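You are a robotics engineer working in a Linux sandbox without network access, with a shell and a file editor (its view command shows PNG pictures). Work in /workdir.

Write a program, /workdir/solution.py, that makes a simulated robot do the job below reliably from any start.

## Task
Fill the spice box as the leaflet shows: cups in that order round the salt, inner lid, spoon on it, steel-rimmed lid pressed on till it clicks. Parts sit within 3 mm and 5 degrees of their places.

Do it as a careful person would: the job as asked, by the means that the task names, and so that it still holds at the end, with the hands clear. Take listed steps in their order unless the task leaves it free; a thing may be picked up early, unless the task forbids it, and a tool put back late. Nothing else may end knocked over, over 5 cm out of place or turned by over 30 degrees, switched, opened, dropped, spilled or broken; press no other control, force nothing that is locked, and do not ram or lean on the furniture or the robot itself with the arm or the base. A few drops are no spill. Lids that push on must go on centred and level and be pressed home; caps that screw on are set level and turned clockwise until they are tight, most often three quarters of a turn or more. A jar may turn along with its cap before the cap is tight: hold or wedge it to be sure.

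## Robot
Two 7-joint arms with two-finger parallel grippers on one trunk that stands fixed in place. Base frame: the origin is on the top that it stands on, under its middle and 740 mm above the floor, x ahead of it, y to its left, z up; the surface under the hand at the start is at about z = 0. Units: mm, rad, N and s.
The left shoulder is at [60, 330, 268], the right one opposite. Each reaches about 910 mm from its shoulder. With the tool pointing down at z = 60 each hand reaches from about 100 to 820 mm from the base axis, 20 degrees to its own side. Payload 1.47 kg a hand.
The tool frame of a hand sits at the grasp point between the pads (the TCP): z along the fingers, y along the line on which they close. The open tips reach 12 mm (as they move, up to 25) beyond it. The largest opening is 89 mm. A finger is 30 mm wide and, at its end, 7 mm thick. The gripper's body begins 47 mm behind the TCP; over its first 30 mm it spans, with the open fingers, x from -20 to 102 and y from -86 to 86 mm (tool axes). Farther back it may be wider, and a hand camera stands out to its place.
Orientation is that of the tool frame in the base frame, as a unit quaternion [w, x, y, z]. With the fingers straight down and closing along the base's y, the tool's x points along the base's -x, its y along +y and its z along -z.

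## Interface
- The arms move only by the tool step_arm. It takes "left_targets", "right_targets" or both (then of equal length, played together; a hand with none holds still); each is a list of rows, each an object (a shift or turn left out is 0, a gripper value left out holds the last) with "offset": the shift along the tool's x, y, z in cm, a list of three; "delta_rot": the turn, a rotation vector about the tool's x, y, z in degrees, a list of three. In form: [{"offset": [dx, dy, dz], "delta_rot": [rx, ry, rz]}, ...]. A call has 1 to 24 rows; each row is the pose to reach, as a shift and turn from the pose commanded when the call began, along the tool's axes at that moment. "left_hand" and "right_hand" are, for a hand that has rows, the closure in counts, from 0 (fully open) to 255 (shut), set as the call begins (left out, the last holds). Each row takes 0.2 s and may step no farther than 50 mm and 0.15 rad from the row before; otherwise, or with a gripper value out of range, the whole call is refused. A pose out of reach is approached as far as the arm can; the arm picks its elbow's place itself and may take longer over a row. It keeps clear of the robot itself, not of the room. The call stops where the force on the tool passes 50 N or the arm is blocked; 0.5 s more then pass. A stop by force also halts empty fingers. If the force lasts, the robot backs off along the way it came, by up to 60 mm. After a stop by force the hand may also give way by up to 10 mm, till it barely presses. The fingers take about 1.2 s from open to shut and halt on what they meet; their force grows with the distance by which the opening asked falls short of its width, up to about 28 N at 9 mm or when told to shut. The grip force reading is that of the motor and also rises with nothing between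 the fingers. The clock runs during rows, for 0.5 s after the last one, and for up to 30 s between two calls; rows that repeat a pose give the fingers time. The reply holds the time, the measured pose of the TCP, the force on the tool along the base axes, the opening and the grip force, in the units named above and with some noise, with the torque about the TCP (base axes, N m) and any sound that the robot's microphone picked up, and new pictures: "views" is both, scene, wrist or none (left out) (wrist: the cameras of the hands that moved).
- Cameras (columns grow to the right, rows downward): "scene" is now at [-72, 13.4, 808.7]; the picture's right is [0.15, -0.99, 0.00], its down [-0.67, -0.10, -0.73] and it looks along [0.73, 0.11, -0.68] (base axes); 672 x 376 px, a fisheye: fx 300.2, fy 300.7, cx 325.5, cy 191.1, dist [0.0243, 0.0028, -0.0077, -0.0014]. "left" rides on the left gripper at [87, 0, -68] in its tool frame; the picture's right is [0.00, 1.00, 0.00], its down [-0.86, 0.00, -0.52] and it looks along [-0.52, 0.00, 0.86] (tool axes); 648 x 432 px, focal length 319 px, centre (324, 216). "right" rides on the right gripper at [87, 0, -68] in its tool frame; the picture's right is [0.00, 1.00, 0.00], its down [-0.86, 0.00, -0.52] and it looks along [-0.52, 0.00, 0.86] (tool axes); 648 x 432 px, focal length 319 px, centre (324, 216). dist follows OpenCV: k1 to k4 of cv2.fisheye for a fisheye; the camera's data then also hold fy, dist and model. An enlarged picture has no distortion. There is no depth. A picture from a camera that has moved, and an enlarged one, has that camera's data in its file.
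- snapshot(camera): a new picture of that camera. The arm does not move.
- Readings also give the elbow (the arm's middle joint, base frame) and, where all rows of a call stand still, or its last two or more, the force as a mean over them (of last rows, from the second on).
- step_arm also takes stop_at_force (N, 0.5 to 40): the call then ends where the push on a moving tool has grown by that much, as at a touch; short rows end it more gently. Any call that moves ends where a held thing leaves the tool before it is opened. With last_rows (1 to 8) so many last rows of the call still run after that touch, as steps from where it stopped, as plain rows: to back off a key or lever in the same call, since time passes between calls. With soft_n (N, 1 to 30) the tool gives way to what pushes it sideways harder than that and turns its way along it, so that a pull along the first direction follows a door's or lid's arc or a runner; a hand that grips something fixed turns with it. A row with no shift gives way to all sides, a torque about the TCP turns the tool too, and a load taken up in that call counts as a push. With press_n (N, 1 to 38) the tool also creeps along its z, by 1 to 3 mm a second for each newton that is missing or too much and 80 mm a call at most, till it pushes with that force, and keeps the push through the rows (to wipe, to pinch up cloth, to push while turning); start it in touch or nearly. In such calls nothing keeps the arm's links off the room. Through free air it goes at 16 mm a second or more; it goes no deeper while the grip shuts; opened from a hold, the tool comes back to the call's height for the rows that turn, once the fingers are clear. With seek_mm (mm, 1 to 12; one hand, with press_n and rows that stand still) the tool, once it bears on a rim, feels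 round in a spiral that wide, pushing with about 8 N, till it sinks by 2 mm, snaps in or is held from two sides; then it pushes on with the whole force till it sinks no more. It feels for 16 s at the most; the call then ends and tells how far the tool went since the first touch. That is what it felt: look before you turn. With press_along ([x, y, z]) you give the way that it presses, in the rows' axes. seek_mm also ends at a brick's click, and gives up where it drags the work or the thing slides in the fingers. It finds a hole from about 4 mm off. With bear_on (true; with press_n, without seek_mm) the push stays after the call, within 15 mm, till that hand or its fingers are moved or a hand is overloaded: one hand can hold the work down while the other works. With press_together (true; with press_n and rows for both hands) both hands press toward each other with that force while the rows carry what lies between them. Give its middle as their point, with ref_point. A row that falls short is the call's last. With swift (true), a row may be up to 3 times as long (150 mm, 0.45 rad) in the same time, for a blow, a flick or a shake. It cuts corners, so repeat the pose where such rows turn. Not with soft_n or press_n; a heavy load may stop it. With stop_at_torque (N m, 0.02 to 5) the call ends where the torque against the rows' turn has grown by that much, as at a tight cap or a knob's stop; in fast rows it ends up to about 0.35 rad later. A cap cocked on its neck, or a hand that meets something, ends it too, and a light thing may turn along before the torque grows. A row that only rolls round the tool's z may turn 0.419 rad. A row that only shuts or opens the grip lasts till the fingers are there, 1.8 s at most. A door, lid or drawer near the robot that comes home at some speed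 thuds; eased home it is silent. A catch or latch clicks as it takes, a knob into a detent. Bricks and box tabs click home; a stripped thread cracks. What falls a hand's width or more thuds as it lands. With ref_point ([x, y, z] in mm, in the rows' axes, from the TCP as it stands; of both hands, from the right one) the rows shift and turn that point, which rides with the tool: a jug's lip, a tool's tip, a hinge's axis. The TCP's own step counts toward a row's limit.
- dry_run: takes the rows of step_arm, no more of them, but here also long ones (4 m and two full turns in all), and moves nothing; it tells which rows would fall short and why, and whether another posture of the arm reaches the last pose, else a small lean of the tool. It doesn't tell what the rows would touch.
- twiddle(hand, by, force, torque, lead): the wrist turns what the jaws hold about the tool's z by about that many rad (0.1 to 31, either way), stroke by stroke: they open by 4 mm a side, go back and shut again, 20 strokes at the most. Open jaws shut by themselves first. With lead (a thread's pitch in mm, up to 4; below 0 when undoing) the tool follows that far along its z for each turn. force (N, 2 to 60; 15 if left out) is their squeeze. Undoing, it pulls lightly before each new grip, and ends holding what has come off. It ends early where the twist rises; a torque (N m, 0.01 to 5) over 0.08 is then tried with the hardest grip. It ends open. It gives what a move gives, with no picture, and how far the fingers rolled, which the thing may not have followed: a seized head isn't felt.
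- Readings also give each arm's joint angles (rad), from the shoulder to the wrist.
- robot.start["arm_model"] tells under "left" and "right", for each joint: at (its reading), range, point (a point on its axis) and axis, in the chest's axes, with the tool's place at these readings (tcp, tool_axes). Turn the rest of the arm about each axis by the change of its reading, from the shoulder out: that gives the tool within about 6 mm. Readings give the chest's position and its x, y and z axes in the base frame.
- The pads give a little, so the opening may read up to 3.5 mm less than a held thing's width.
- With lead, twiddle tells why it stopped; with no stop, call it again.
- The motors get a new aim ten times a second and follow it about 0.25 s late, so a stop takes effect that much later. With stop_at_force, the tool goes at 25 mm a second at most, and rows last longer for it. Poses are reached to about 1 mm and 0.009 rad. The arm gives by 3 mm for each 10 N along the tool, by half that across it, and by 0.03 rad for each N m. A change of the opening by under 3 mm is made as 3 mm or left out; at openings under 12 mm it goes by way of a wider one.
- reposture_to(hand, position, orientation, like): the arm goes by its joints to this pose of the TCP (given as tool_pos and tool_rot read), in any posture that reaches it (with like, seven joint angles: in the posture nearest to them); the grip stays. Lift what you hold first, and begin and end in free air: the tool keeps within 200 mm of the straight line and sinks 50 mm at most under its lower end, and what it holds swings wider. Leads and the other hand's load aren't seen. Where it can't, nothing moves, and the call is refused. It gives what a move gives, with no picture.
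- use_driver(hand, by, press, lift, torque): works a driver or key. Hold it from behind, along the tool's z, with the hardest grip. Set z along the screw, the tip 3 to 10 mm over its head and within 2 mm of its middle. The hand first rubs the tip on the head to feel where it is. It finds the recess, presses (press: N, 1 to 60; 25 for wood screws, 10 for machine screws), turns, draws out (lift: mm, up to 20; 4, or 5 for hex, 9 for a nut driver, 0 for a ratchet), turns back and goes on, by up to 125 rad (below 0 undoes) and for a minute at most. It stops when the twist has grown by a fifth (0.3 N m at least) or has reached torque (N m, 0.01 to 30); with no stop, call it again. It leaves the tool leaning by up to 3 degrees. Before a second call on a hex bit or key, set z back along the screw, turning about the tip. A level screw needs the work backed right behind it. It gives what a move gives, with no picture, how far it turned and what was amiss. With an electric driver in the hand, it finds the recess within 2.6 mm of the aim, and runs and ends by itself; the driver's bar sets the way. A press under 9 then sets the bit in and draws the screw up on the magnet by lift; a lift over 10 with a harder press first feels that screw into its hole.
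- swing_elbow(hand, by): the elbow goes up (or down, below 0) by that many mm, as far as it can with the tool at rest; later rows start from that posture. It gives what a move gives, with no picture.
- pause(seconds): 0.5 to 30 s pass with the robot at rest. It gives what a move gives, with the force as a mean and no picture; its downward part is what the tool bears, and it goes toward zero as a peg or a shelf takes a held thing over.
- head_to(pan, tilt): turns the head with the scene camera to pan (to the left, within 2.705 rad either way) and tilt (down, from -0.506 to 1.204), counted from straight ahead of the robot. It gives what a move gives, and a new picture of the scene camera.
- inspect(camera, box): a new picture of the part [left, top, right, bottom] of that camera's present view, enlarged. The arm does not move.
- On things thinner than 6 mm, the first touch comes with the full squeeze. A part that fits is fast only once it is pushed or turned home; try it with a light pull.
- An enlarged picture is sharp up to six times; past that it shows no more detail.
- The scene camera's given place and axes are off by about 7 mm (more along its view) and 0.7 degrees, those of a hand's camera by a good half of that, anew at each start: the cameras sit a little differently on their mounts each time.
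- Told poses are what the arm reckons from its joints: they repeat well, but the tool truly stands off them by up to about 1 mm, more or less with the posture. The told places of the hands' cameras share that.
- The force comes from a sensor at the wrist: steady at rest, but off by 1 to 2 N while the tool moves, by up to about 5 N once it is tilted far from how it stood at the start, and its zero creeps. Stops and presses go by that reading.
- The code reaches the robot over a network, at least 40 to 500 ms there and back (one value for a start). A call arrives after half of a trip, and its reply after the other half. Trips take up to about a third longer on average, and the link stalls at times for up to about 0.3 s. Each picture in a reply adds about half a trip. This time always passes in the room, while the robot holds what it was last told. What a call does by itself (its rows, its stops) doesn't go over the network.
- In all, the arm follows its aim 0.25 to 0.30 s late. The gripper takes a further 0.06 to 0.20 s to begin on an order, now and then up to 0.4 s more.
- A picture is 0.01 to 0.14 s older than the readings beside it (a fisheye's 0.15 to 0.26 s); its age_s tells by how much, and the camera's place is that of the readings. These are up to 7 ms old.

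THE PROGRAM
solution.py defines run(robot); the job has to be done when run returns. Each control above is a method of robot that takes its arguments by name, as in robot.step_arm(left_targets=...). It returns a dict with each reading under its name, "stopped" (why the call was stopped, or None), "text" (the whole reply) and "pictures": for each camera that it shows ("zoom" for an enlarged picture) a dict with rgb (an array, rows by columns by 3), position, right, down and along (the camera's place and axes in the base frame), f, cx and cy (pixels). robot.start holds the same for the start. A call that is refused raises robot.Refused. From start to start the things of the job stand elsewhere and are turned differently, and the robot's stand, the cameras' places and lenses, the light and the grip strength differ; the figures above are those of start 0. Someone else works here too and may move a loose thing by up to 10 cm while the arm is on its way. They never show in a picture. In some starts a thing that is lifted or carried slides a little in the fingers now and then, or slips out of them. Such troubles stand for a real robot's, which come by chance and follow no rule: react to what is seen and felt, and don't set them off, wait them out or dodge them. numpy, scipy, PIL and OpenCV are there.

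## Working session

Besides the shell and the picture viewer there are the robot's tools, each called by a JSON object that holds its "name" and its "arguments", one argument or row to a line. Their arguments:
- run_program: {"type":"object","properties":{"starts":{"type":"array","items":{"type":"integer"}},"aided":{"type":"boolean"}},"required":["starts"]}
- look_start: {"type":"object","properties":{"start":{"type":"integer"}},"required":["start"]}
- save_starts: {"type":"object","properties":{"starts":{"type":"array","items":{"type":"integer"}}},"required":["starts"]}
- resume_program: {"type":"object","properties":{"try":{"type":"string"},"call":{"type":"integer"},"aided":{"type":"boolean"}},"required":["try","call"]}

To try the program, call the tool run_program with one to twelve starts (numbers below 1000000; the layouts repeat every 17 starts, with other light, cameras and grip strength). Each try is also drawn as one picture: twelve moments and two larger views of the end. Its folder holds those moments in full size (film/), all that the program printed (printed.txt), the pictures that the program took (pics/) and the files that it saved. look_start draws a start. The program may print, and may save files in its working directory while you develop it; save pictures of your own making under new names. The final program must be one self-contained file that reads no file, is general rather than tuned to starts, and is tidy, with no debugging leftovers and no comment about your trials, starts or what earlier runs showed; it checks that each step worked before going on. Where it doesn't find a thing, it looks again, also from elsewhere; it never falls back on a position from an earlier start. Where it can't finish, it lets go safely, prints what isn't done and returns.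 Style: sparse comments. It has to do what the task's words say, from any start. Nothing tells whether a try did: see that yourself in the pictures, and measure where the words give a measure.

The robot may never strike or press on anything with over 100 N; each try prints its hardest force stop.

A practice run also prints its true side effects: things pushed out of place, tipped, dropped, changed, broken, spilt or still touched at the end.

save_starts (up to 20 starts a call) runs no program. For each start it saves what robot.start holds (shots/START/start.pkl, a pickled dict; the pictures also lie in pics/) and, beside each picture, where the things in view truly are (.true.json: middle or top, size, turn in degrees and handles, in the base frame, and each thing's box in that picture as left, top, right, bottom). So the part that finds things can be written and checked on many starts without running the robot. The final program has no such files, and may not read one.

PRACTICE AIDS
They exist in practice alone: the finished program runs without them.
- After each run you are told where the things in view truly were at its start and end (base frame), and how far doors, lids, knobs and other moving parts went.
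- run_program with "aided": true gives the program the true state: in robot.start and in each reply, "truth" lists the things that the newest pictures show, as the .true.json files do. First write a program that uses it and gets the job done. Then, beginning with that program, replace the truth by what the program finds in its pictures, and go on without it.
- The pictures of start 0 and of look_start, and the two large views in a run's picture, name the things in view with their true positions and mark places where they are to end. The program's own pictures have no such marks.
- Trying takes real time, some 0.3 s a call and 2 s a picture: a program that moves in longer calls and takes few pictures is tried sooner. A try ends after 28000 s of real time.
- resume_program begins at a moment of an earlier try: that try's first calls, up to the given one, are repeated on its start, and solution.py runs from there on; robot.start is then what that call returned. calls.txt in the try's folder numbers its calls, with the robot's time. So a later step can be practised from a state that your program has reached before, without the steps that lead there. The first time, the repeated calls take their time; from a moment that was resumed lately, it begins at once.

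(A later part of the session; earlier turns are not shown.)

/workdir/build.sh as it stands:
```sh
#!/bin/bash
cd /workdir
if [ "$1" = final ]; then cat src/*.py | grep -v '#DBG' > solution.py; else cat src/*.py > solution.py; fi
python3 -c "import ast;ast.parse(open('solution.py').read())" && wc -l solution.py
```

```bash
cd /workdir && cat src/e_parts.py src/f_hand.py
```

```text
# ---------------------------------------------------------------- loose parts

def cone(eye, upper, lower, count):
    """Upper circle, lower circle and flanks of a round body given by two (radius, height), and where its wall shows."""
    (r1, z1), (r0, z0) = upper, lower
    circles = np.vstack([circle(z1 * UP, r1, count), circle(z0 * UP, r0, count // 2)])
    taper = (r1 - r0) / (z1 - z0)
    cos = (r1 + taper * (eye[2] - z1)) / max(flat(eye), 1e-6)
    a, b = heading(bearing(eye) + np.degrees(np.arccos(np.clip(cos, -1, 1))) * np.array([1, -1]))
    flanks = [segment(r0 * a + z0 * UP, r1 * a + z1 * UP, count // 8), segment(r1 * b + z1 * UP, r0 * b + z0 * UP, count // 8)]
    wall = np.sum((np.cross(circles[:, 3:], UP) - taper * UP) * (eye - circles[:, :3]), 1) > 0
    return np.vstack([circles] + flanks), np.r_[wall, np.full(count // 4, cos < 0.75)]


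class Part:
    """A loose part. Its pose has z along its axis; curves() gives its edges in its own frame, the telling ones first."""
    name = None
    pose = None
    quality = 0.0
    lying = False
    cell = 1.0
    enough = 0.5
    view = None

    @property
    def pos(self):
        return self.pose[:3, 3]

    @property
    def tilt(self):
        return between(self.pose[:3, 2], UP)

    def at(self, pose):
        other = copy.copy(self)
        other.pose = pose
        return other

    def edges(self, pose, view):
        curve, kind, facing = self.curves((view.eye - pose[:3, 3]) @ pose[:3, :3])
        return np.hstack([apply(pose, curve[:, :3]), curve[:, 3:] @ pose[:3, :3].T]), kind, facing

    def steering(self, count):
        return np.ones(count, bool)

    def fitted(self, views, spread, reach=2.5, axes=np.eye(3)):
        """A copy moved onto the edges in the views; `spread` is the doubt in its shift and turn along the axes."""
        def pose(x):
            return frame(self.pos + axes @ x[:3], turn(axes @ x[3:]) @ self.pose[:3, :3])

        def model(x, view):
            curve, kind, facing = self.edges(pose(x), view)
            return curve, kind, facing & self.steering(len(curve))

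        x = fit(views, model, np.zeros(6), spread, [r for r in (6, 4, 2.5) if r <= reach] + [1.5, 1.0])
        found = self.at(pose(x))
        found.quality = min(found.rate(support(view, *self.edges(found.pose, view))) for view in views)
        return found

    def search(self, view, near, within):
        """The best match within some distance of a point, over the ways in which the part may rest."""
        anchor = view.onto(near, 25)
        plan = Plan(view, 25, anchor, within + 1.2 * self.radius + 25, self.cell)
        inside = flat(plan.grid - anchor) < within
        found = []
        for stances, spread in self.stances():
            scored = []
            for part, rot, height in stances:
                curve, _, facing = part.edges(frame(view.onto(anchor, height), rot), view)
                value, place = plan.best(plan.match(curve[facing], anchor) * inside)
                scored.append((value, part.at(frame(view.onto(place, height), rot))))
            found += [guess.fitted([view], spread) for _, guess in sorted(scored, key=lambda s: -s[0])[:2]]
        return self.choose(found, view)

    def choose(self, found, view):
        return max(found, key=lambda part: part.quality)

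    def pinches(self, rots, point, depth):
        """Tool poses in the part's frame with the fingertips `depth` past a point."""
        return frame(point - rots[:, :, 2] * (tip_reach(self.width) - depth), rots)


class Cup(Part):
    """Its frame lies halfway up its axis."""
    colour = None
    cell = 0.8
    enough = 0.62
    play, entry = [5, 0.7, 5, 1, 10, 1], 18

    def __init__(self, big=None):
        self.big = big
        self.radius = rim_radius(big is not False) + RIM_HALF
        self.width = 2 * self.radius

    @property
    def lying(self):
        return self.pose[2, 2] < 0.5

    @property
    def rim(self):
        return self.pos + CUP_HEIGHT / 2 * self.pose[:3, 2]

    def curves(self, eye):
        radius, top = rim_radius(self.big), CUP_HEIGHT / 2
        mouth = eye[2] - top > 0.1 * np.linalg.norm(eye)
        ends = ((radius, top), (radius - 2.9, -14.5)) if mouth else ((radius + 0.45, top + 0.7), (radius - 3.4, -16.3))
        body, facing = cone(eye, *ends, 64)
        facing[:64] |= mouth
        facing[64:96] |= eye[2] < -top
        fill = circle((top - FILL_DEPTH) * UP, radius - 1.15, 32)
        through = fill[:, :3] + (eye - fill[:, :3]) * FILL_DEPTH / max(eye[2] - top + FILL_DEPTH, 1)
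        kind = np.r_[np.full(64, RIM_HALF * mouth), np.zeros(80)]
        return np.vstack([body, fill]), kind, np.r_[facing, mouth & (flat(through) < radius - 1.5)]

    def steering(self, count):
        return self.lying | (np.arange(count) < 64)

    def rate(self, seen):
        if self.lying:
            return agreement(seen)
        return 0.7 * agreement(seen, slice(64), 0.6) + 0.3 * agreement(seen, slice(64, None), 0.1)

    def stances(self):
        cups = [Cup(False), Cup(True)] if self.big is None else [self]
        upright = [(cup, np.eye(3), level + CUP_HEIGHT / 2) for cup in cups for level in (0, BOARD)]
        leaning = [(cup, turn(25 * heading(a)), 23) for cup in cups for a in range(0, 360, 20)]
        lying = [(cup, turn(84 * heading(a)), cup.radius + 3) for cup in cups for a in range(0, 360, 15)]
        return (upright, UPRIGHT), (leaning, FREE), (lying, FREE)

    def choose(self, found, view):
        """A rim on its own allows two poses, mirrored about the line of sight; the other edges decide."""
        best = super().choose(found, view)
        if not best.lying:
            half = turn(180 * unit(view.eye - best.rim))
            rot = half @ best.pose[:3, :3]
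            found.append(best.at(frame(best.rim - CUP_HEIGHT / 2 * rot[:, 2], rot)).fitted([view], FREE))
        return max(found, key=lambda cup: cup.quality + 0.05 * (cup.tilt < 1.5) - 0.05 * (36 < cup.tilt < 70))

    def spots(self, view):
        """Places with edges that run in all directions, away from pale things."""
        plan = Plan(view, 25, TABLE_MIDDLE, TABLE_HALF, 2.0)
        gy, gx = np.gradient(cv2.GaussianBlur(np.log(plan.rgb + 12), (0, 0), 0.8), axis=(0, 1))
        c, s, power = (gx * gx - gy * gy).sum(2), (2 * gx * gy).sum(2), (gx * gx + gy * gy).sum(2)
        c, s, power = (plan.mean(layer / (power + 0.004), 28) for layer in (c, s, power))
        score = gaussian_filter(power - np.hypot(c, s), 3) * (plan.mean(plan.pale, 64) < 0.55) * plan.clear
        return [at for _, at in plan.peaks(score, 0.42, 20)]

    def grips(self):
        """By the rim, straight or pitched about the line on which the fingers close; and their costs."""
        if self.lying:
            up = bearing(self.pose[2, :3])
            ways = [(up + 90 - 90 * way, way * pitch) for way in (1, -1) for pitch in range(36, 112, 6)]
        else:
            ways = [(side, pitch) for side in range(0, 360, 15) for pitch in (0, -12, 12, -24, 24, -34)]
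        rots = np.array([tool_frame(*way) for way in ways])
        return self.pinches(rots, CUP_HEIGHT / 2 * UP, 9.0), abs(np.array(ways)[:, 1]) / 15

    def posts(self):
        lean = flat(self.pose[:3, 2])
        return [[*self.pos[:2], self.radius + 8 * np.sqrt(lean), self.rim[2] + self.radius * lean]]

    def outline(self):
        return np.vstack([circle(z * UP, self.radius, 12)[:, :3] for z in (-CUP_HEIGHT / 2, CUP_HEIGHT / 2)])

    def measure_colour(self, view):
        """Hue, brightness and graininess of the filling."""
        steps = np.arange(-11, 11.1, 0.5)
        grid = np.stack(np.meshgrid(steps, steps, [CUP_HEIGHT / 2 - FILL_DEPTH]), -1)[:, :, 0]
        image = np.log(sample(view.smooth, view.project(apply(self.pose, grid))) + 6)
        red, green, blue = np.median(image, axis=(0, 1))
        grain = gaussian_filter(image.mean(2), 1.5) - gaussian_filter(image.mean(2), 5)
        self.colour = np.array([red - green, green - blue, green, np.log(np.median(abs(grain)) + 0.004)])


class Lid(Part):
    """Its frame lies in the middle of its foot."""

    def curves(self, eye):
        knob, facing = cone(eye, *self.knob, 32)
        facing[:32] = ~facing[:32]
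        rings = [circle(height * UP, radius, 96) for radius, height, _ in self.rings]
        kind = np.r_[np.ones(len(knob)), np.repeat([r[2] for r in self.rings], 96)]
        return np.vstack([knob] + rings), kind, np.r_[facing, np.ones(96 * len(rings), bool)]

    def steering(self, count):
        return np.arange(count) < 152

    def rate(self, seen):
        return np.sqrt(agreement(seen, slice(56), 0.15) * agreement(seen, slice(56, 152)))

    def stances(self):
        return [([(self, np.eye(3), level)], [10, 10, 5, 1, 1, 1]) for level in (0, BOARD, 22)]

    def spots(self, view):
        """Middles of large circles."""
        radius, height, _ = self.rings[-1]
        plan = Plan(view, BOARD + height, TABLE_MIDDLE, TABLE_HALF, 2.0)
        anchor = np.r_[view.eye[:2], plan.z]
        score = plan.match(circle(anchor, radius, 240), anchor, 0.5)
        return [at - height * UP for _, at in plan.peaks(score, 0.12, 40)[:4]]

    def grips(self):
        rots = np.array([tool_frame(side) for side in range(0, 360, 20)])
        return self.pinches(rots, self.height * UP, self.depth), np.zeros(len(rots))

    def posts(self):
        x, y, z = self.pos
        return [[x, y, self.radius, z + self.rings[0][1] + 1], [x, y, self.width / 2, z + self.height]]

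    def outline(self):
        return circle(0, self.radius, 24)[:, :3]


class InnerLid(Lid):
    name, radius, width, height, depth = 'inner lid', 98.5, 18.0, 21.0, 14.0
    play, entry = [3, 0.5, 3, 0.5, 1, 0.5], 18
    knob, rings = ((9.0, 19.6), (8.0, 4.5)), [(98.5, 8.0, 0)]


class OuterLid(Lid):
    name, radius, width, height, depth = 'steel-rimmed lid', 107.0, 28.3, 48.0, 18.0
    play, entry = [3, 0.7, 3, 1, 2, 1], 14
    knob, rings = ((14.0, 45.2), (13.2, 28.0)), [(94.0, 24.8, 1), (105.0, 24.5, -1)]


class Spoon(Part):
    """Its frame lies in the middle of its underside, x toward the bowl."""
    name, radius, width, height = 'spoon', 41.0, 9.0, 11.0
    play, entry = [4, 0.5, 2, 1, 4, 1], 10

    def curves(self, eye):
        corners = np.array([[17, -4.5, 3], [-41, -4.5, 3], [-41, 4.5, 3], [17, 4.5, 3]])
        handle = [segment(a, b, n) for a, b, n in zip(corners, corners[1:], (24, 4, 24))]
        curve = np.vstack([circle([29, 0, 10.5], 11.8, 32)] + handle)
        return curve, np.zeros(len(curve)), np.ones(len(curve), bool)

    def rate(self, seen):
        return (agreement(seen, slice(32), 0.5) + agreement(seen, slice(32, None), 0.2)) / 2

    def stances(self):
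        return [([(self, turn(a * UP), 16) for a in range(0, 360, 8)], [10, 10, 8, 1, 1, 12])]

    def spots(self, view):
        """Middles of long brass-coloured patches."""
        plan = Plan(view, 25, TABLE_MIDDLE, TABLE_HALF, 1.5)
        red, green, blue = plan.rgb.transpose(2, 0, 1) + 6
        brass = (green > 1.5 * blue) & (red > green) & (red < 1.6 * green) & (plan.clear > 0)
        outlines = cv2.findContours(brass.astype(np.uint8), cv2.RETR_EXTERNAL, cv2.CHAIN_APPROX_NONE)[0]
        boxes = [cv2.minAreaRect(outline)[:2] for outline in outlines]
        return [plan.place(at) for at, size in boxes if 50 < max(size) * plan.cell < 140]

    def grips(self):
        rots = np.array([tool_frame(0), tool_frame(180)])
        return self.pinches(rots, np.zeros(3), 2.0), np.array([0, 1.0])

    def posts(self):
        return [[*(self.pos + along * self.pose[:3, 0])[:2], 14, self.pos[2] + self.height] for along in (-29, 0, 29)]

    def outline(self):
        return np.array([[-41, 0, 0], [41, 0, 0], [29, 12, 0], [29, -12, 0]])


# ---------------------------------------------------------------- hands

def finger_solids(opening):
    """Corners of the fingers and their links, in the tool's frame."""
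    tip, gap = tip_reach(opening), opening / 2
    finger = [[x, gap + y, z] for x in (-16, 16) for y, z in ((-1, tip + 1), (8, tip + 1), (15, tip - 12), (15, tip - 42), (-1, tip - 42))]
    link = [[x, y, z] for x in (-15, 15) for y, z in ((gap - 2, tip - 36), (gap + 26, tip - 36), (gap + 42, -50), (10, -55))]
    return [np.array(solid) * [1, side, 1] for solid in (finger, link) for side in (1, -1)]


class Hand:
    def __init__(self, robot, name):
        self.robot, self.name = robot, name
        start = robot.start
        self.kin = Kinematics(start['arm_model'][name], np.array(start['chest position']), start['chest axes'])
        self.mount = np.zeros(6)
        self.read(start)

    def read(self, reply):
        w, x, y, z = reply[self.name + '_tool_rot']
        self.pose = frame(reply[self.name + '_tool_pos'], Rotation.from_quat([x, y, z, w]).as_matrix())
        self.q = np.array(reply[self.name + '_joint angles'])
        self.width = reply[self.name + '_grip_width']
        self.reply = reply
        return reply

    def rows(self, poses):
        local = np.linalg.inv(self.pose) @ poses
        return {self.name + '_targets': [{'offset': (p[:3, 3] / 10).tolist(), 'delta_rot': turn_of(p[:3, :3]).tolist()}
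                                         for p in local]}

    def reaches(self, poses):
        return 'fall short' not in self.robot.dry_run(**self.rows(poses))['text']

    def follow(self, poses, step=45.0, opening=None, **options):
        """Goes through the poses in straight lines; gives the reason if it was stopped."""
        dense, last = [], self.pose
        for pose in poses:
            shift, spin = pose[:3, 3] - last[:3, 3], turn_of(pose[:3, :3] @ last[:3, :3].T)
            count = int(max(np.linalg.norm(shift) / step, np.linalg.norm(spin) / 7.5)) + 1
            dense += [frame(last[:3, 3] + t * shift, turn(t * spin) @ last[:3, :3]) for t in np.arange(1, count + 1) / count]
            last = pose
        if opening is not None:
            options[self.name + '_hand'] = int(np.clip((88.7 - opening) / 0.349, 0, 255))
        for part in np.array_split(np.array(dense), (len(dense) + 21) // 22):
            if self.read(self.robot.step_arm(**self.rows(part), **options))['stopped']:
                return self.reply['stopped']

    def grip(self, opening):
        self.follow([self.pose], opening=opening)

    def jump(self, pose, like):
        x, y, z, w = Rotation.from_matrix(pose[:3, :3]).as_quat().tolist()
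        self.read(self.robot.reposture_to(hand=self.name, position=pose[:3, 3].tolist(), orientation=[w, x, y, z],
                                          like=like.tolist()))

    def view(self, picture):
        return View(picture, self.mount, [apply(self.pose, solid) for solid in finger_solids(self.width)])

    def look(self):
        return self.view(self.robot.snapshot(camera=self.name)['pictures'][self.name])

    def zoom(self, view, point, radius):
        half = np.clip(radius * view.scale(point), view.size[1] / 12, view.size[1] / 2) * view.size / view.size[1]
        middle = np.clip(view.project(point), half, view.size - half)
        box = np.rint(np.r_[middle - half, middle + half]).astype(int).tolist()
        return self.view(self.robot.inspect(camera=self.name, box=box)['pictures']['zoom'])
```

```bash
cd /workdir && cat src/g_room.py src/h_plan.py
```

```text
# ---------------------------------------------------------------- the table

def tool_outline(opening):
    """Points on the fingers, the gripper's body, its camera and the wrist."""
    finger = finger_solids(opening)
    body = [[x, side * y, z] for side in (1, -1) for x, y, z in
            ((102, 22, -52), (102, 22, -85), (60, 30, -50), (-38, 30, -100), (0, 50, -130), (-50, 0, -200), (50, 0, -200),
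             (0, 50, -220), (0, opening / 2 + 8, tip_reach(opening) + 1))]
    return np.vstack(finger + [body])


class Room:
    """Where things stand. Until the leaflet is found, all the air that it could fill counts as taken."""

    def __init__(self, shoulders):
        self.fixed = [[*shoulder[:2], COLUMN, 330] for shoulder in shoulders] + [[0, 0, MAST, 900]]
        self.box = self.leaflet = None
        self.parts, self.free = [], np.zeros((0, 3))

    def map_out(self, views):
        """Finds the leaflet's front edge and the bare parts of the board."""
        plans = [Plan(view, 5, TABLE_MIDDLE, TABLE_HALF, 4.0) for view in views]
        seen = np.maximum(sum(plan.clear for plan in plans), 1)
        pale = sum((2 * plan.pale - 1) * plan.clear for plan in plans) / seen
        blue = sum((plan.rgb[..., 2] > 1.25 * plan.rgb[..., 0]) * plan.clear for plan in plans) / seen
        offsets = 4.0 * np.stack(np.meshgrid(*[np.arange(-70, 71)] * 2, [0]), -1)[:, :, 0]
        found = []
        for angle in range(-30, 31, 3):
            deep, wide = offsets @ heading(angle), abs(offsets @ heading(angle + 90))
            kernel = (abs(deep) < 30) * (wide < 260) * np.where((deep > 0) & (wide < LEAFLET_HALF), 1.0, -1.0)
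            score = cv2.filter2D(pale, -1, kernel / abs(kernel).sum(), borderType=cv2.BORDER_CONSTANT)
            found.append(plans[0].best(score) + (angle,))
        value, at, angle = max(found, key=lambda f: f[0])
        print('leaflet', round(value, 2), at, angle)  #DBG
        if value > 0.4:
            self.leaflet = frame(at * [1, 1, 0], turn(angle * UP))
        bare = cv2.distanceTransform((blue > 0.8).astype(np.uint8), cv2.DIST_L2, 3) * 4 > 45
        self.free = plans[0].grid[::5, ::5][bare[::5, ::5]] * [1, 1, 0] + BOARD * UP

    def leaflet_gap(self, points):
        if self.leaflet is None:
            return points[..., 2] - LEAFLET_HEIGHT
        deep, wide, high = np.moveaxis(apply(np.linalg.inv(self.leaflet), points), -1, 0)
        face = (high * LEAFLET_DEPTH - deep * LEAFLET_HEIGHT) / np.hypot(LEAFLET_DEPTH, LEAFLET_HEIGHT)
        return np.max([face, abs(wide) - LEAFLET_HALF - 10, high - LEAFLET_HEIGHT], 0) - 5

    def gap(self, points, without=None, floor=0.0):
        """The least distance from each set of points to anything but one part."""
        posts = self.fixed + [post for part in self.parts if part is not without for post in part.posts()]
        gaps = [self.leaflet_gap(points), 3 * (points[..., 2] - floor)]
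        if self.box is not None:
            posts = posts + [[*self.box[:2], BOX_RADIUS, self.box[2] + TRAY]]
            out = flat(points - self.box[:3])
            gaps.append(np.max([BOX_INSIDE - out, out - BOX_RADIUS - 3, points[..., 2] - self.box[2] - BOX_HEIGHT], 0))
        gaps += [np.maximum(flat(points - [x, y, 0]) - radius, points[..., 2] - top) for x, y, radius, top in posts]
        return np.min(gaps, 0).min(-1)

    def free_spots(self, part):
        """A few bare places near a part, with room all round."""
        room = self.gap(self.free[:, None] + UP, part, -1e3) if len(self.free) else np.zeros(0)
        spots = self.free[room > 0]
        posts = np.array(self.fixed + [[*self.box[:2], BOX_RADIUS, 0]]
                         + [post for other in self.parts if other is not part for post in other.posts()])
        room = (flat(spots[:, None] - posts[:, :3]) - posts[:, 2]).min(1)
        chosen = []
        for k in np.argsort(flat(spots - part.pos) / 8 - np.minimum(room, 85)):
            if room[k] > 45 and all(flat(spots[k] - other) > 60 for other in chosen):
                chosen.append(spots[k])
        return chosen[:5]


# ---------------------------------------------------------------- planning

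Move = namedtuple('Move', 'cost hand posture hover grasp path place setting')
CARRY = 80.0  # height of a carried part's underside


def over(setting, place, part):
    """The tool pose above a setting from which the part is lowered."""
    return shifted(setting, (CARRY - apply(place, part.outline())[..., 2].min(-1))[..., None] * UP)


def holds(room, hands, part):
    """Ways to take a part, as (cost, hand, posture, hover, grasp), the easiest of each arm and wrist posture."""
    grips, costs = part.grips()
    grasps = part.pose @ grips
    lean = between(grasps[:, :3, 2], -UP)
    hovers = backed(grasps, np.maximum(HOVER - grasps[:, 2, 3], 90) / np.cos(np.radians(np.minimum(lean, 60))))
    outline = tool_outline(part.width + 20)
    gap = np.min([room.gap(apply(poses, outline), part) for poses in (grasps, backed(grasps, 20), backed(grasps, 50), hovers)], 0)
    keep = (gap > 2) & (lean < 56)
    costs = (costs + lean / 30 + np.clip(1 - gap / 16, 0, 1) * 4)[keep]
    grasps, hovers = grasps[keep], hovers[keep]
    for hand, flipped in itertools.product(hands, (False, True)):
        if not keep.any() or flat(part.pos - hand.kin.shoulder) > (260 if flipped else 850):
            continue
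        low, down = hand.kin.postures(grasps, flipped)
        high, up = hand.kin.solve(hovers, low)
        cost = costs + hand.kin.strain(low) + hand.kin.strain(high) / 2 + flat(part.pos - hand.kin.shoulder) / 500
        yield hand, [(cost[k], high[k], hovers[k], grasps[k]) for k in np.argsort(cost) if down[k] and up[k]]


def moves(room, hand, options, part, settings):
    """All whole moves that follow from some ways to take a part; settings(grip) lists (cost, place, tool pose)."""
    rows = [(cost + extra, posture, hover, grasp, place, setting, long_way)
            for cost, posture, hover, grasp in options
            for extra, place, setting in settings(np.linalg.inv(part.pose) @ grasp) for long_way in (0, 1)]
    if not rows:
        return []
    cost, postures, hovers, grasps, places, ends, long_way = map(np.array, zip(*rows))
    lowest = apply(part.pose, part.outline())[:, 2].min()
    lifted = backed(grasps, max(CARRY - lowest, 25) / -grasps[:, 2, 2])
    paths = np.concatenate([lifted[:, None], hand.kin.arcs(lifted, over(ends, places, part), long_way)], 1)
    q, alive, worst = postures.copy(), np.arange(len(rows)), np.zeros(len(rows))
    for poses in [*paths.swapaxes(0, 1), ends]:
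        q[alive], ok = hand.kin.solve(poses[alive], q[alive], 12)
        alive = alive[ok]
        if not len(alive):
            return []
        worst[alive] = np.maximum(worst[alive], hand.kin.strain(q[alive]))
    cost += worst + hand.kin.strain(q) / 2 + abs(q - postures)[:, 6] / 6
    found = []
    for k in alive[np.argsort(cost[alive])][:40]:
        held = np.vstack([tool_outline(part.width), apply(np.linalg.inv(grasps[k]) @ part.pose, part.outline())])
        if room.gap(apply(paths[k], held), part).min() > 4:
            found.append(Move(cost[k], hand, postures[k], hovers[k], grasps[k], paths[k], places[k], ends[k]))
    return found
```

```bash
cd /workdir && cat src/i_job.py
```

```text
# ---------------------------------------------------------------- the job

def mismatch(cup):
    """How unlike each spice a cup's filling looks."""
    looks = np.array([look for _, look in SPICES.values()])
    return (((cup.colour - looks) / [0.05, 0.05, 0.3, 0.25]) ** 2).sum(1) + 50 * (cup.big != (np.arange(9) == 0))


class Job:
    def __init__(self, robot):
        self.robot = robot
        self.hands = [Hand(robot, 'left'), Hand(robot, 'right')]
        self.room = Room([hand.kin.shoulder for hand in self.hands])
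        self.cups, self.others = [], [InnerLid(), Spoon(), OuterLid()]
        self.placed = []
        self.busy = list(self.hands)
        self.holding = None
        self.clicked = False

    # ------------------------------------------------------------ getting about

    def rise(self, hand, height=HOVER):
        if hand.pose[2, 3] < height - 10:
            hand.follow([backed(hand.pose, (height - hand.pose[2, 3]) / max(-hand.pose[2, 2], 0.6))])

    def swing(self, hand, pose, posture):
        """One move by the joints, if its way is clear."""
        _, _, tcp, rot = hand.kin.forward(np.linspace(hand.q, posture, 25))
        gaps = self.room.gap(apply(frame(tcp, rot), tool_outline(hand.width)))
        if gaps.min() < min(25, gaps[0] - 2, gaps[-1] - 2):
            print('   swing not clear', gaps.round(0))  #DBG
            return False
        try:
            hand.jump(pose, posture)
        except self.robot.Refused as refusal:
            print('   refused', hand.name, pose[:3, 3].round(0), posture.round(1), str(refusal)[:60])  #DBG
            return False
        return np.linalg.norm(hand.pose - pose) < 6

    def travel(self, hand, pose, posture=None):
        """Brings an empty hand to a pose in free air, with the other arm out of the way."""
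        if posture is None:
            (posture,), (ok,) = hand.kin.postures(pose[None])
            if not ok:
                return False
        for other in [other for other in self.busy if other is not hand]:
            self.park(other)
        self.busy = [hand]
        self.rise(hand)
        if self.swing(hand, pose, posture):
            return True
        for end in (hand.pose, pose):
            angle = np.clip(bearing(end[:3, 3] - hand.kin.shoulder), -45, 45)
            via = frame((hand.kin.shoulder + 300 * heading(angle)) * [1, 1, 0] + 330 * UP, tool_frame(angle))
            if self.swing(hand, via, hand.kin.postures(via[None])[0][0]) and self.swing(hand, pose, posture):
                return True
        return False

    def park(self, hand):
        side = np.sign(hand.kin.shoulder[1])
        self.busy = [hand]
        self.travel(hand, frame([250, side * 500, 330], tool_frame(side * 45)))
        self.busy = []

    def look_down(self, hand, eye, side, pitch=CAMERA_PITCH):
        rot = tool_frame(side, pitch)
        return hand.look() if self.travel(hand, frame(eye - rot @ CAMERA, rot)) else None

    def nearest_hand(self, point):
        return min(self.hands, key=lambda hand: flat(point - hand.kin.shoulder))

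    # ------------------------------------------------------------ finding things

    def overviews(self, stands):
        for hand, (x, y, side) in itertools.product(self.hands, stands):
            sense = np.sign(hand.kin.shoulder[1])
            view = self.look_down(hand, np.array([x, sense * y, 480]), sense * side)
            if view is not None:
                yield hand, view

    def note_cups(self, hand, view):
        for spot in Cup().spots(view):
            if any(flat(spot - view.onto(cup.pos, 25)) < 30 and cup.quality > 0.8 for cup in self.cups):
                continue
            close = hand.zoom(view, spot, 62)
            cup = Cup().search(close, spot, 34)
            print('   spot', spot.round(0), cup.pos.round(0), round(cup.tilt), cup.big, round(cup.quality, 2))  #DBG
            same = [other for other in self.cups if flat(other.pos - cup.pos) < 35]
            if cup.quality > max([cup.enough] + [other.quality for other in same]):
                if not cup.lying:
                    cup.measure_colour(close)
                self.cups = [other for other in self.cups if other not in same] + [cup]

    def calibrate(self, hand):
        for offset in (0, 25):
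            middle = self.room.box[:3] * [1, 1, 0]
            ahead, views = bearing(middle - hand.kin.shoulder) + offset, []
            for side, pitch, out, height in ((-120, 5, 90, 265), (0, 0, 150, 215), (120, 5, 90, 265), (40, 25, 40, 330)):
                views.append(self.look_down(hand, middle + out * heading(ahead + side) + height * UP, ahead + side, pitch))
            quality, box = calibrate([view for view in views if view is not None], self.room.box)
            print('calibrate', hand.name, round(quality, 2), box.round(2), hand.mount.round(2))  #DBG
            if quality > 0.5:
                self.room.box = box
                return
            hand.mount[:] = 0
            view = self.look_down(hand, middle + 450 * UP, ahead, 20)
            quality, box = find_box(view, levels=LEVELS) if view else (0, None)
            if quality > 0.55:
                self.room.box = box
        raise Trouble('the box could not be measured')

    def survey(self):
        for hand in self.hands:
            self.rise(hand, 330)
        room, views, measured = self.room, [], False
        for stands in (((350, 220, -90), (350, 340, 90)), ((330, 80, -30), (300, 430, 0), (400, 200, 60)),
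                       ((280, 150, -130), (420, 420, -60), (280, 400, 130))):
            for hand, view in self.overviews(stands):
                views.append(view)
                self.note_cups(hand, view)
                if room.box is None:
                    quality, box = find_box(view, levels=(-8, 0, 8))
                    room.box = box if quality > 0.6 else None
            room.map_out(views)
            if room.box is None or room.leaflet is None:
                continue
            if not measured:
                for hand in self.hands[::-1]:
                    self.calibrate(hand)
                measured = True
            for part in self.others:
                found = [part.search(view, spot, 20) for view in views for spot in part.spots(view) if self.on_table(spot)]
                best = max(found, key=lambda f: f.quality, default=part)
                part.pose, part.quality = best.pose, best.quality
                print(part.name, best.quality, best.pose is not None and best.pos.round(0))  #DBG
            self.cups = sorted((cup for cup in self.cups if self.on_table(cup.pos)), key=lambda cup: -cup.quality)[:9]
            if len(self.cups) == 9 and all(part.quality > 0.65 for part in self.others):
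                break
        if not measured:
            raise Trouble('the box or the leaflet was not found')
        room.parts = self.cups + [part for part in self.others if part.quality > part.enough]

    def on_table(self, point):
        return flat(point - self.room.box[:3]) > BOX_RADIUS and self.room.leaflet_gap(point[None] * [1, 1, 0] + 25 * UP)[0] > 0

    def name_cups(self):
        known = [cup for cup in self.cups if cup.colour is not None]
        costs = np.array([mismatch(cup) for cup in known]).reshape(-1, 9)
        for row, column in zip(*linear_sum_assignment(costs)):
            known[row].name = list(SPICES)[column]
            print('  ', known[row].name, known[row].pos.round(0), round(known[row].tilt), np.sort(costs[row])[:2].round(0), costs[row, column].round(0))  #DBG

    def recognise(self, hand, view, part, spot, within):
        """Takes over the part's pose if it shows near a spot."""
        if not view.shows(spot[None])[0]:
            return False
        close = view if isinstance(part, Lid) else hand.zoom(view, spot, part.radius + within + 10)
        found = part.search(close, spot, within)
        print('   see', part.name, found.pos.round(1), round(found.tilt, 1), round(found.quality, 2))  #DBG
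        if found.quality < part.enough:
            return False
        if isinstance(part, Cup):
            if not found.lying:
                found.measure_colour(close)
                print('      colour', found.colour.round(2), np.sort(mismatch(found))[:2].round(0))  #DBG
            if found.lying or part.name is None:
                if any(flat(found.pos - other.pos) < 25 for other in self.cups if other is not part):
                    return False
            elif list(SPICES)[mismatch(found).argmin()] != part.name:
                return False
            part.colour = found.colour
        part.pose, part.quality, part.view = found.pose, found.quality, close
        return True

    def spot_in(self, hand, view, part, radius):
        spots = sorted(part.spots(view), key=lambda spot: flat(spot - part.pos))
        return any(self.recognise(hand, view, part, spot, 32) for spot in spots if flat(spot - part.pos) < radius)

    def locate(self, hand, part):
        """Finds a part again: where it was, then nearby, then from above, then anywhere."""
        view = hand.look()
        if self.recognise(hand, view, part, part.pos, 20) or self.spot_in(hand, view, part, 150):
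            return
        hand = self.nearest_hand(part.pos)
        out = part.pos - hand.kin.shoulder
        for side in (0, 70, -70):
            eye = (hand.kin.shoulder + np.clip(flat(out) + 70, 300, 560) * heading(bearing(out))) * [1, 1, 0] + 400 * UP
            view = self.look_down(hand, eye, bearing(out) + side, 20)
            if view and (self.recognise(hand, view, part, part.pos, 32) or self.spot_in(hand, view, part, 350)):
                return
        for hand, view in self.overviews(((350, 220, -90), (350, 340, 90))):
            if self.spot_in(hand, view, part, 2000):
                return
        raise Trouble(f'the {part.name or "cup"} was not found again')

    def see_box(self, view):
        filled = [SPICES[part.name][0] for part in self.placed if isinstance(part, Cup)]
        quality, box = fit_box(view, self.room.box, filled)
        if quality < 0.45:
            quality, box = find_box(view, filled, self.room.box)
        print('   box', round(quality, 2), box is not None and box.round(2))  #DBG
        if quality >= 0.45:
            self.room.box = box
            for part in self.placed:
                part.pose = self.home(part)
        return quality >= 0.45

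    # ------------------------------------------------------------ where things go

    def home(self, part):
        box = self.room.box
        level = SEAT + CUP_HEIGHT
        if isinstance(part, Cup):
            return frame(wells(box)[SPICES[part.name][0]] + (level - CUP_HEIGHT / 2 - TRAY) * UP)
        if isinstance(part, Spoon):
            angle = box[3] + 45 * SPOON_WELL
            return frame(box[:3] + SPOON_OFFSET * heading(angle) + (level + LID_SHEET) * UP, turn((angle + 90) * UP))
        return frame(box[:3] + (level if isinstance(part, InnerLid) else LID_SEAT) * UP)

    def is_home(self, part):
        if part.name is None or isinstance(part, OuterLid) and not self.clicked:
            return False
        off = np.linalg.inv(self.home(part)) @ part.pose
        askew = isinstance(part, Spoon) and abs(bearing(off[:3, 0])) > 4
        return flat(off[:3, 3]) < 3 and abs(off[2, 3]) < 4.5 and part.tilt < 6 and not askew

    def gap_below(self, part, setting):
        """How far above its seat a cup has to be let go for the fingertips to stay clear of its neighbours."""
        if not isinstance(part, Cup):
            return 0.0
        well = SPICES[part.name][0]
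        crowded = well < 8 and any(SPICES[cup.name][0] in ((well + 1) % 8, (well - 1) % 8) for cup in self.placed)
        floor = self.room.box[2] + (SEAT + CUP_HEIGHT if crowded else TRAY) + 0.5
        return max(0.0, floor - apply(setting, tool_outline(part.width))[:, 2].min())

    def settings_at_home(self, part, grip):
        place = self.home(part)
        tool, out = place @ grip, bearing(place[:3, 3] - self.room.box[:3])
        if isinstance(part, Spoon):
            sides = [(0, side_of(tool))]
        elif isinstance(part, Cup) and not part.big:
            sides = [(way / 120 + abs(off) / 30, out + way + off) for way in (0, 180) for off in (0, -12, 12)]
        else:
            sides = [(0, side) for side in range(0, 360, 30)]
        for cost, side in sides:
            setting = turned(tool, place[:3, 3], side - side_of(tool))
            gap = self.gap_below(part, setting)
            if gap < 14 and between(setting[:3, 2], -UP) < 26:
                yield cost + gap / 3, place, setting

    def settings_aside(self, part, grip, spots, upright):
        for rank, spot in enumerate(spots):
            place = frame(spot + CUP_HEIGHT / 2 * UP) if upright else frame(spot + (part.radius - 2) * UP, part.pose[:3, :3])
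            tool = place @ grip
            settings = turned(tool, spot, np.arange(0, 360, 45))
            outline = tool_outline(part.width + 20)
            gaps = np.minimum(*(self.room.gap(apply(poses, outline), part, BOARD) for poses in (settings, backed(settings, 50))))
            yield from ((rank / 3, setting @ np.linalg.inv(grip), setting) for setting in settings[gaps > 12])

    def plans(self, part):
        """Moves to the part's place; failing those, moves that stand a cup on a bare spot or at least bring it there."""
        options = list(holds(self.room, self.hands, part))
        goals = [(True, 40, lambda grip: self.settings_at_home(part, grip))] if part.name and not part.lying else []
        if isinstance(part, Cup):
            spots = self.room.free_spots(part)
            goals.append((False, 14, lambda grip: self.settings_aside(part, grip, spots, True)))
            if part.lying:
                goals.append((False, 10, lambda grip: self.settings_aside(part, grip, spots, False)))
        for final, count, settings in goals:
            found = [move for hand, some in options for move in moves(self.room, hand, some[:count], part, settings)]
            tried = []
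            for move in sorted(found, key=lambda move: move.cost):
                alike = sum(move.hand is hand and abs(move.posture - posture).max() < 0.2 for hand, posture in tried)
                if alike < 2 and len(tried) < 10:
                    tried.append((move.hand, move.posture))
                    yield final, move

    # ------------------------------------------------------------ moving things

    def approach(self, part):
        """Brings a hand over the part, with a move that the arm can carry through."""
        for final, move in self.plans(part):
            hand = move.hand
            print(' plan', part.name, final, hand.name, round(move.cost, 1), 'side', round(float(side_of(move.grasp))), 'lean', round(between(move.grasp[:3, 2], -UP)), move.posture.round(1))  #DBG
            if self.travel(hand, move.hover, move.posture):
                if hand.reaches([backed(move.grasp, 40), move.grasp, *move.path, move.setting]):
                    return final, move
        raise Trouble(f'no way to take the {part.name or "cup"}')

    def take(self, part, move, planned):
        """Looks once more from close by, shuts the fingers on the part and gives the grip in the part's frame."""
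        hand = move.hand
        hand.follow([backed(self.follow_up(move.grasp, planned, part), 45)], opening=part.width + 36)
        view = hand.look()
        close = view if isinstance(part, Lid) else hand.zoom(view, part.pos, part.radius + 15)
        found = part.fitted([part.view, close], UPRIGHT if part.tilt < 2 and not isinstance(part, Spoon) else FREE)
        print('   near', found.pos.round(1), round(found.tilt, 1), round(found.quality, 2))  #DBG
        if found.quality < 0.8 * part.enough:
            raise Trouble(f'the {part.name or "cup"} is not where it was')
        part.pose = found.pose
        grasp = self.follow_up(move.grasp, planned, part)
        hand.follow([backed(grasp, 32)], opening=part.width + 20)
        if hand.follow([grasp], step=5, stop_at_force=4) and np.linalg.norm(hand.pose[:3, 3] - grasp[:3, 3]) > 5:
            raise Trouble('the fingers met something')
        hand.grip(0)
        print('   grip', hand.width, (np.linalg.inv(grasp) @ hand.pose)[:3, 3].round(1))  #DBG
        if abs(hand.width - part.width + 1) > 3.5:
            raise Trouble(f'the fingers missed the {part.name or "cup"}')
        self.holding = hand, part
        return np.linalg.inv(part.pose) @ hand.pose

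    @staticmethod
    def follow_up(grasp, planned, part):
        """A grasp moved along with the part, whose turn about its own axis doesn't count if it is round."""
        rot = part.pose[:3, :3] @ planned[:3, :3].T
        if not isinstance(part, Spoon):
            rot = turn(between(planned[:3, 2], part.pose[:3, 2]) * unit(np.cross(planned[:3, 2], part.pose[:3, 2])))
        return frame(part.pos, rot) @ shifted(grasp, -planned[:3, 3])

    def check_hold(self, hand, part, grip, stopped):
        part.pose = hand.pose @ np.linalg.inv(grip)
        if hand.width < part.width - 5 or stopped and 'left' in stopped.split(':')[-1]:
            self.holding = None
            part.pose = shifted(part.pose, (25 - part.pos[2]) * UP)
            raise Trouble(f'the {part.name or "cup"} slipped out of the fingers')

    def see_grip(self, hand, view, part):
        """How the part sits in the fingers now."""
        found = part.fitted([view], part.play, 4, hand.pose[:3, :3])
        change = np.linalg.inv(hand.pose) @ found.pose - np.linalg.inv(hand.pose) @ part.pose  #DBG
        print('   in hand', change[:3, 3].round(1), round(between(found.pose[:3, 2], part.pose[:3, 2]), 1), round(found.quality, 2))  #DBG
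        if found.quality > 0.8 * part.enough:
            part.pose = found.pose
        view.hide(apply(part.pose, part.outline()) if isinstance(part, (Cup, Spoon)) else np.zeros((0, 3)))
        return np.linalg.inv(part.pose) @ hand.pose

    def set_down(self, part, move, grip, final):
        hand = move.hand
        for _ in range(3):
            view = hand.look()
            grip = self.see_grip(hand, view, part)
            if final:
                self.see_box(view)
            place = self.home(part) if final else move.place
            if not final and part.lying:
                place = frame(place[:3, 3], part.pose[:3, :3])
            setting = place @ grip
            if not isinstance(part, Spoon):
                setting = turned(setting, place[:3, 3], wrap(side_of(move.setting) - side_of(setting)))
            above = over(setting, place, part)
            if flat(above[:3, 3] - hand.pose[:3, 3]) > 12:
                self.check_hold(hand, part, grip, hand.follow([above]))
                continue
            gap = self.gap_below(part, setting) if final else 0.0
            entry = shifted(setting, (gap + part.entry) * UP)
            self.check_hold(hand, part, grip, hand.follow([above, entry]))
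            self.check_hold(hand, part, grip, hand.follow([entry]))
            stopped = hand.follow([shifted(setting, (gap or -3) * UP)], step=2.5, stop_at_force=3)
            self.check_hold(hand, part, grip, stopped)
            short = hand.pose[2, 3] - setting[2, 3] - gap
            print('   down', round(short, 1), round(gap, 1), bool(stopped), (hand.pose - setting)[:2, 3].round(1), hand.reply[hand.name + '_wrist_force'])  #DBG
            if short < 4.5:
                return
            self.check_hold(hand, part, grip, hand.follow([above]))
        raise Trouble(f'the {part.name or "cup"} does not go into its place')

    def press_home(self, hand):
        heard = hand.reply['text']
        for force in (15, 25, 36):
            if 'snap' not in heard and 'click' not in heard:
                heard = hand.read(self.robot.step_arm(**hand.rows([hand.pose] * 8), press_n=force))['text']
                print('   press', force, hand.pose[:3, 3].round(1), hand.reply[hand.name + '_wrist_force'], 'snap' in heard)  #DBG
        self.clicked = 'snap' in heard or 'click' in heard

    def let_go(self, hand, width):
        hand.grip(width + 12)
        self.holding = None
        hand.follow([backed(hand.pose, 40)])
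        hand.follow([backed(hand.pose, max(HOVER + 15 - hand.pose[2, 3], 0) / max(-hand.pose[2, 2], 0.6))], opening=89)

    def shift(self, part):
        """One attempt to bring a part to its place, or to a spot from which that is easier."""
        for _ in range(5):
            final, move = self.approach(part)
            planned = part.pose
            self.locate(move.hand, part)
            if self.is_home(part):
                return
            change = np.linalg.inv(move.grasp) @ self.follow_up(move.grasp, planned, part)
            still = np.linalg.norm(move.hand.pose - move.hover) < 6
            if still and np.linalg.norm(change[:3, 3]) < 16 and np.linalg.norm(turn_of(change[:3, :3])) < 8:
                break
        else:
            raise Trouble(f'the {part.name or "cup"} could not be lined up')
        hand = move.hand
        grip = self.take(part, move, planned)
        self.check_hold(hand, part, grip, hand.follow([backed(hand.pose, 20)], step=10))
        self.check_hold(hand, part, grip, hand.follow(move.path, step=35))
        self.set_down(part, move, grip, final)
        if isinstance(part, OuterLid):
            self.press_home(hand)
        self.let_go(hand, part.width)
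        if final:
            part.pose = self.home(part)
        self.locate(hand, part)

    def recover(self):
        """Sets down what is still held and lifts the hands."""
        if self.holding:
            hand, part = self.holding
            hand.follow([shifted(hand.pose, (25 - hand.pose[2, 3]) * UP)], step=5, stop_at_force=3)
            self.let_go(hand, part.width)
        for hand in self.busy:
            if hand.width < 85 or hand.pose[2, 3] < HOVER - 10:
                self.let_go(hand, max(hand.width - 6, 0))

    def work_on(self, part, done):
        for _ in range(6):
            if done():
                return
            try:
                self.shift(part)
            except Trouble as trouble:
                print('Trying again:', trouble)
                self.recover()
        if not done():
            raise Trouble(f'the {part.name or "cup"} could not be placed')

    def fill(self):
        self.survey()
        self.name_cups()
        for cup in self.cups:
            self.work_on(cup, lambda: cup.colour is not None)
        self.name_cups()
        parts = {part.name: part for part in self.room.parts}
        for name in self.steps():
            if name not in parts:
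                raise Trouble(f'the {name} was not found')
            self.work_on(parts[name], lambda: self.is_home(parts[name]))
            self.placed.append(parts[name])
            print('DONE', name, self.busy[0].reply['t'], (parts[name].pos - self.home(parts[name])[:3, 3]).round(1))  #DBG

    def steps(self):
        return list(SPICES) + [part.name for part in self.others]


def run(robot):
    job = Job(robot)
    try:
        job.fill()
    except (Trouble, robot.Refused) as trouble:
        print(f'Stopped, because {trouble}. Not done:', ', '.join(job.steps()[len(job.placed):]))
    job.recover()
    for hand in list(job.busy):
        job.park(hand)
```

```bash
cd /workdir && ./build.sh && python3 -c "import solution" && cat t10.py && cat dev.py && ls shots runs
```

```text
1404 solution.py
from dev import *
import json
class R:
    Refused=RuntimeError
NAMES={'flat inner lid':InnerLid,'deep window lid':OuterLid,'brass spice spoon':Spoon}
def truth(s):
    T={}
    for c in ['scene','left','right']:
        for t in json.load(open(f'shots/{s}/pics/000_{c}.true.json'))['things']: T[t['name']]=t
    return T
def setup(s):
    r=R(); r.start=pickle.load(open(f'shots/{s}/start.pkl','rb')); j=Job(r); T=truth(s)
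    b=T['round spice box']['centre']; j.room.box=np.array([b[0],b[1],12,0.]); l=T['spice box leaflet']['centre']; j.room.leaflet=frame([l[0]-96,l[1],0])
    by=T['blue work board']['centre'][1]
    j.room.free=np.array([[x,y,12] for x in range(245,500,20) for y in np.arange(by-385,by+385,20)],float)
    for n,t in T.items():
        c=np.array(t['centre'],float)
        if n in NAMES:
            p=[o for o in j.others if isinstance(o,NAMES[n])][0]; p.pose=frame([c[0],c[1],20 if 'spoon' in n else 12],turn(-90*UP))
        elif 'cup' in n:
            p=Cup('salt' in n); p.name=n[:-4]; d=180 if c[0]<200 else 0 if c[0]>540 else 90*np.sign(c[1]-by)
            if t['tilt']>60: d=175 if c[1]>0 else -85
            p.pose=frame(c,turn(t['tilt']*heading(d+90))); j.cups.append(p)
    j.room.parts=j.cups+[o for o in j.others if o.pose is not None]
    return j
if __name__=='__main__':
  for s in map(int,sys.argv[1:]):
    j=setup(s); P={p.name:p for p in j.room.parts}
    for n in j.steps():
        if n not in P: print(s,n,'unknown'); continue
        t=time.time(); p=P[n]
        m=next(j.plans(p),None)
        r=min(flat(p.pos-h.kin.shoulder) for h in j.hands)
        if m is None: print(s,n,'NONE',p.pos,r)
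        elif m[1].cost>6 or not m[0]:
            f,m=m; print(s,n[:6],f'r{r:.0f} t{p.tilt:.0f}',f,m.hand.name,round(m.cost,1),'side',round(float(wrap(side_of(m.grasp)-bearing(p.pos-m.hand.kin.shoulder)))),'lean',round(between(m.grasp[:3,2],-UP)),m.posture.round(1),round(time.time()-t,1))
        p.pose=j.home(p); j.placed.append(p)
import glob,pickle,time,sys
for _f in sorted(glob.glob('/workdir/src/*.py')): exec(compile(open(_f).read(),_f,'exec'))
np.set_printoptions(precision=2,suppress=True,linewidth=170)
def datasets(sel=None):
    for f in sorted(glob.glob('/workdir/runs/0[01][09]_start*/data.pkl')):
        s=int(f.split('start')[1].split('/')[0])
        if sel is None or s in sel: yield s,pickle.load(open(f,'rb'))
def fs(pos,rot,opening=88.7):
    return [apply(frame(pos,rot),s) for s in finger_solids(opening)]
runs:
002_start1
003_start0
004_start0
005_start0
006_start0
007_start5
008_start0
009_start13
009_start15
009_start16
010_start0
010_start1
010_start11
010_start12
010_start2
010_start3
010_start33
010_start4
010_start50
010_start6
010_start7
010_start9
011_start0
012_start0

shots:
0
1
10
11
12
13
14
15
16
2
3
4
5
6
7
8
9
```

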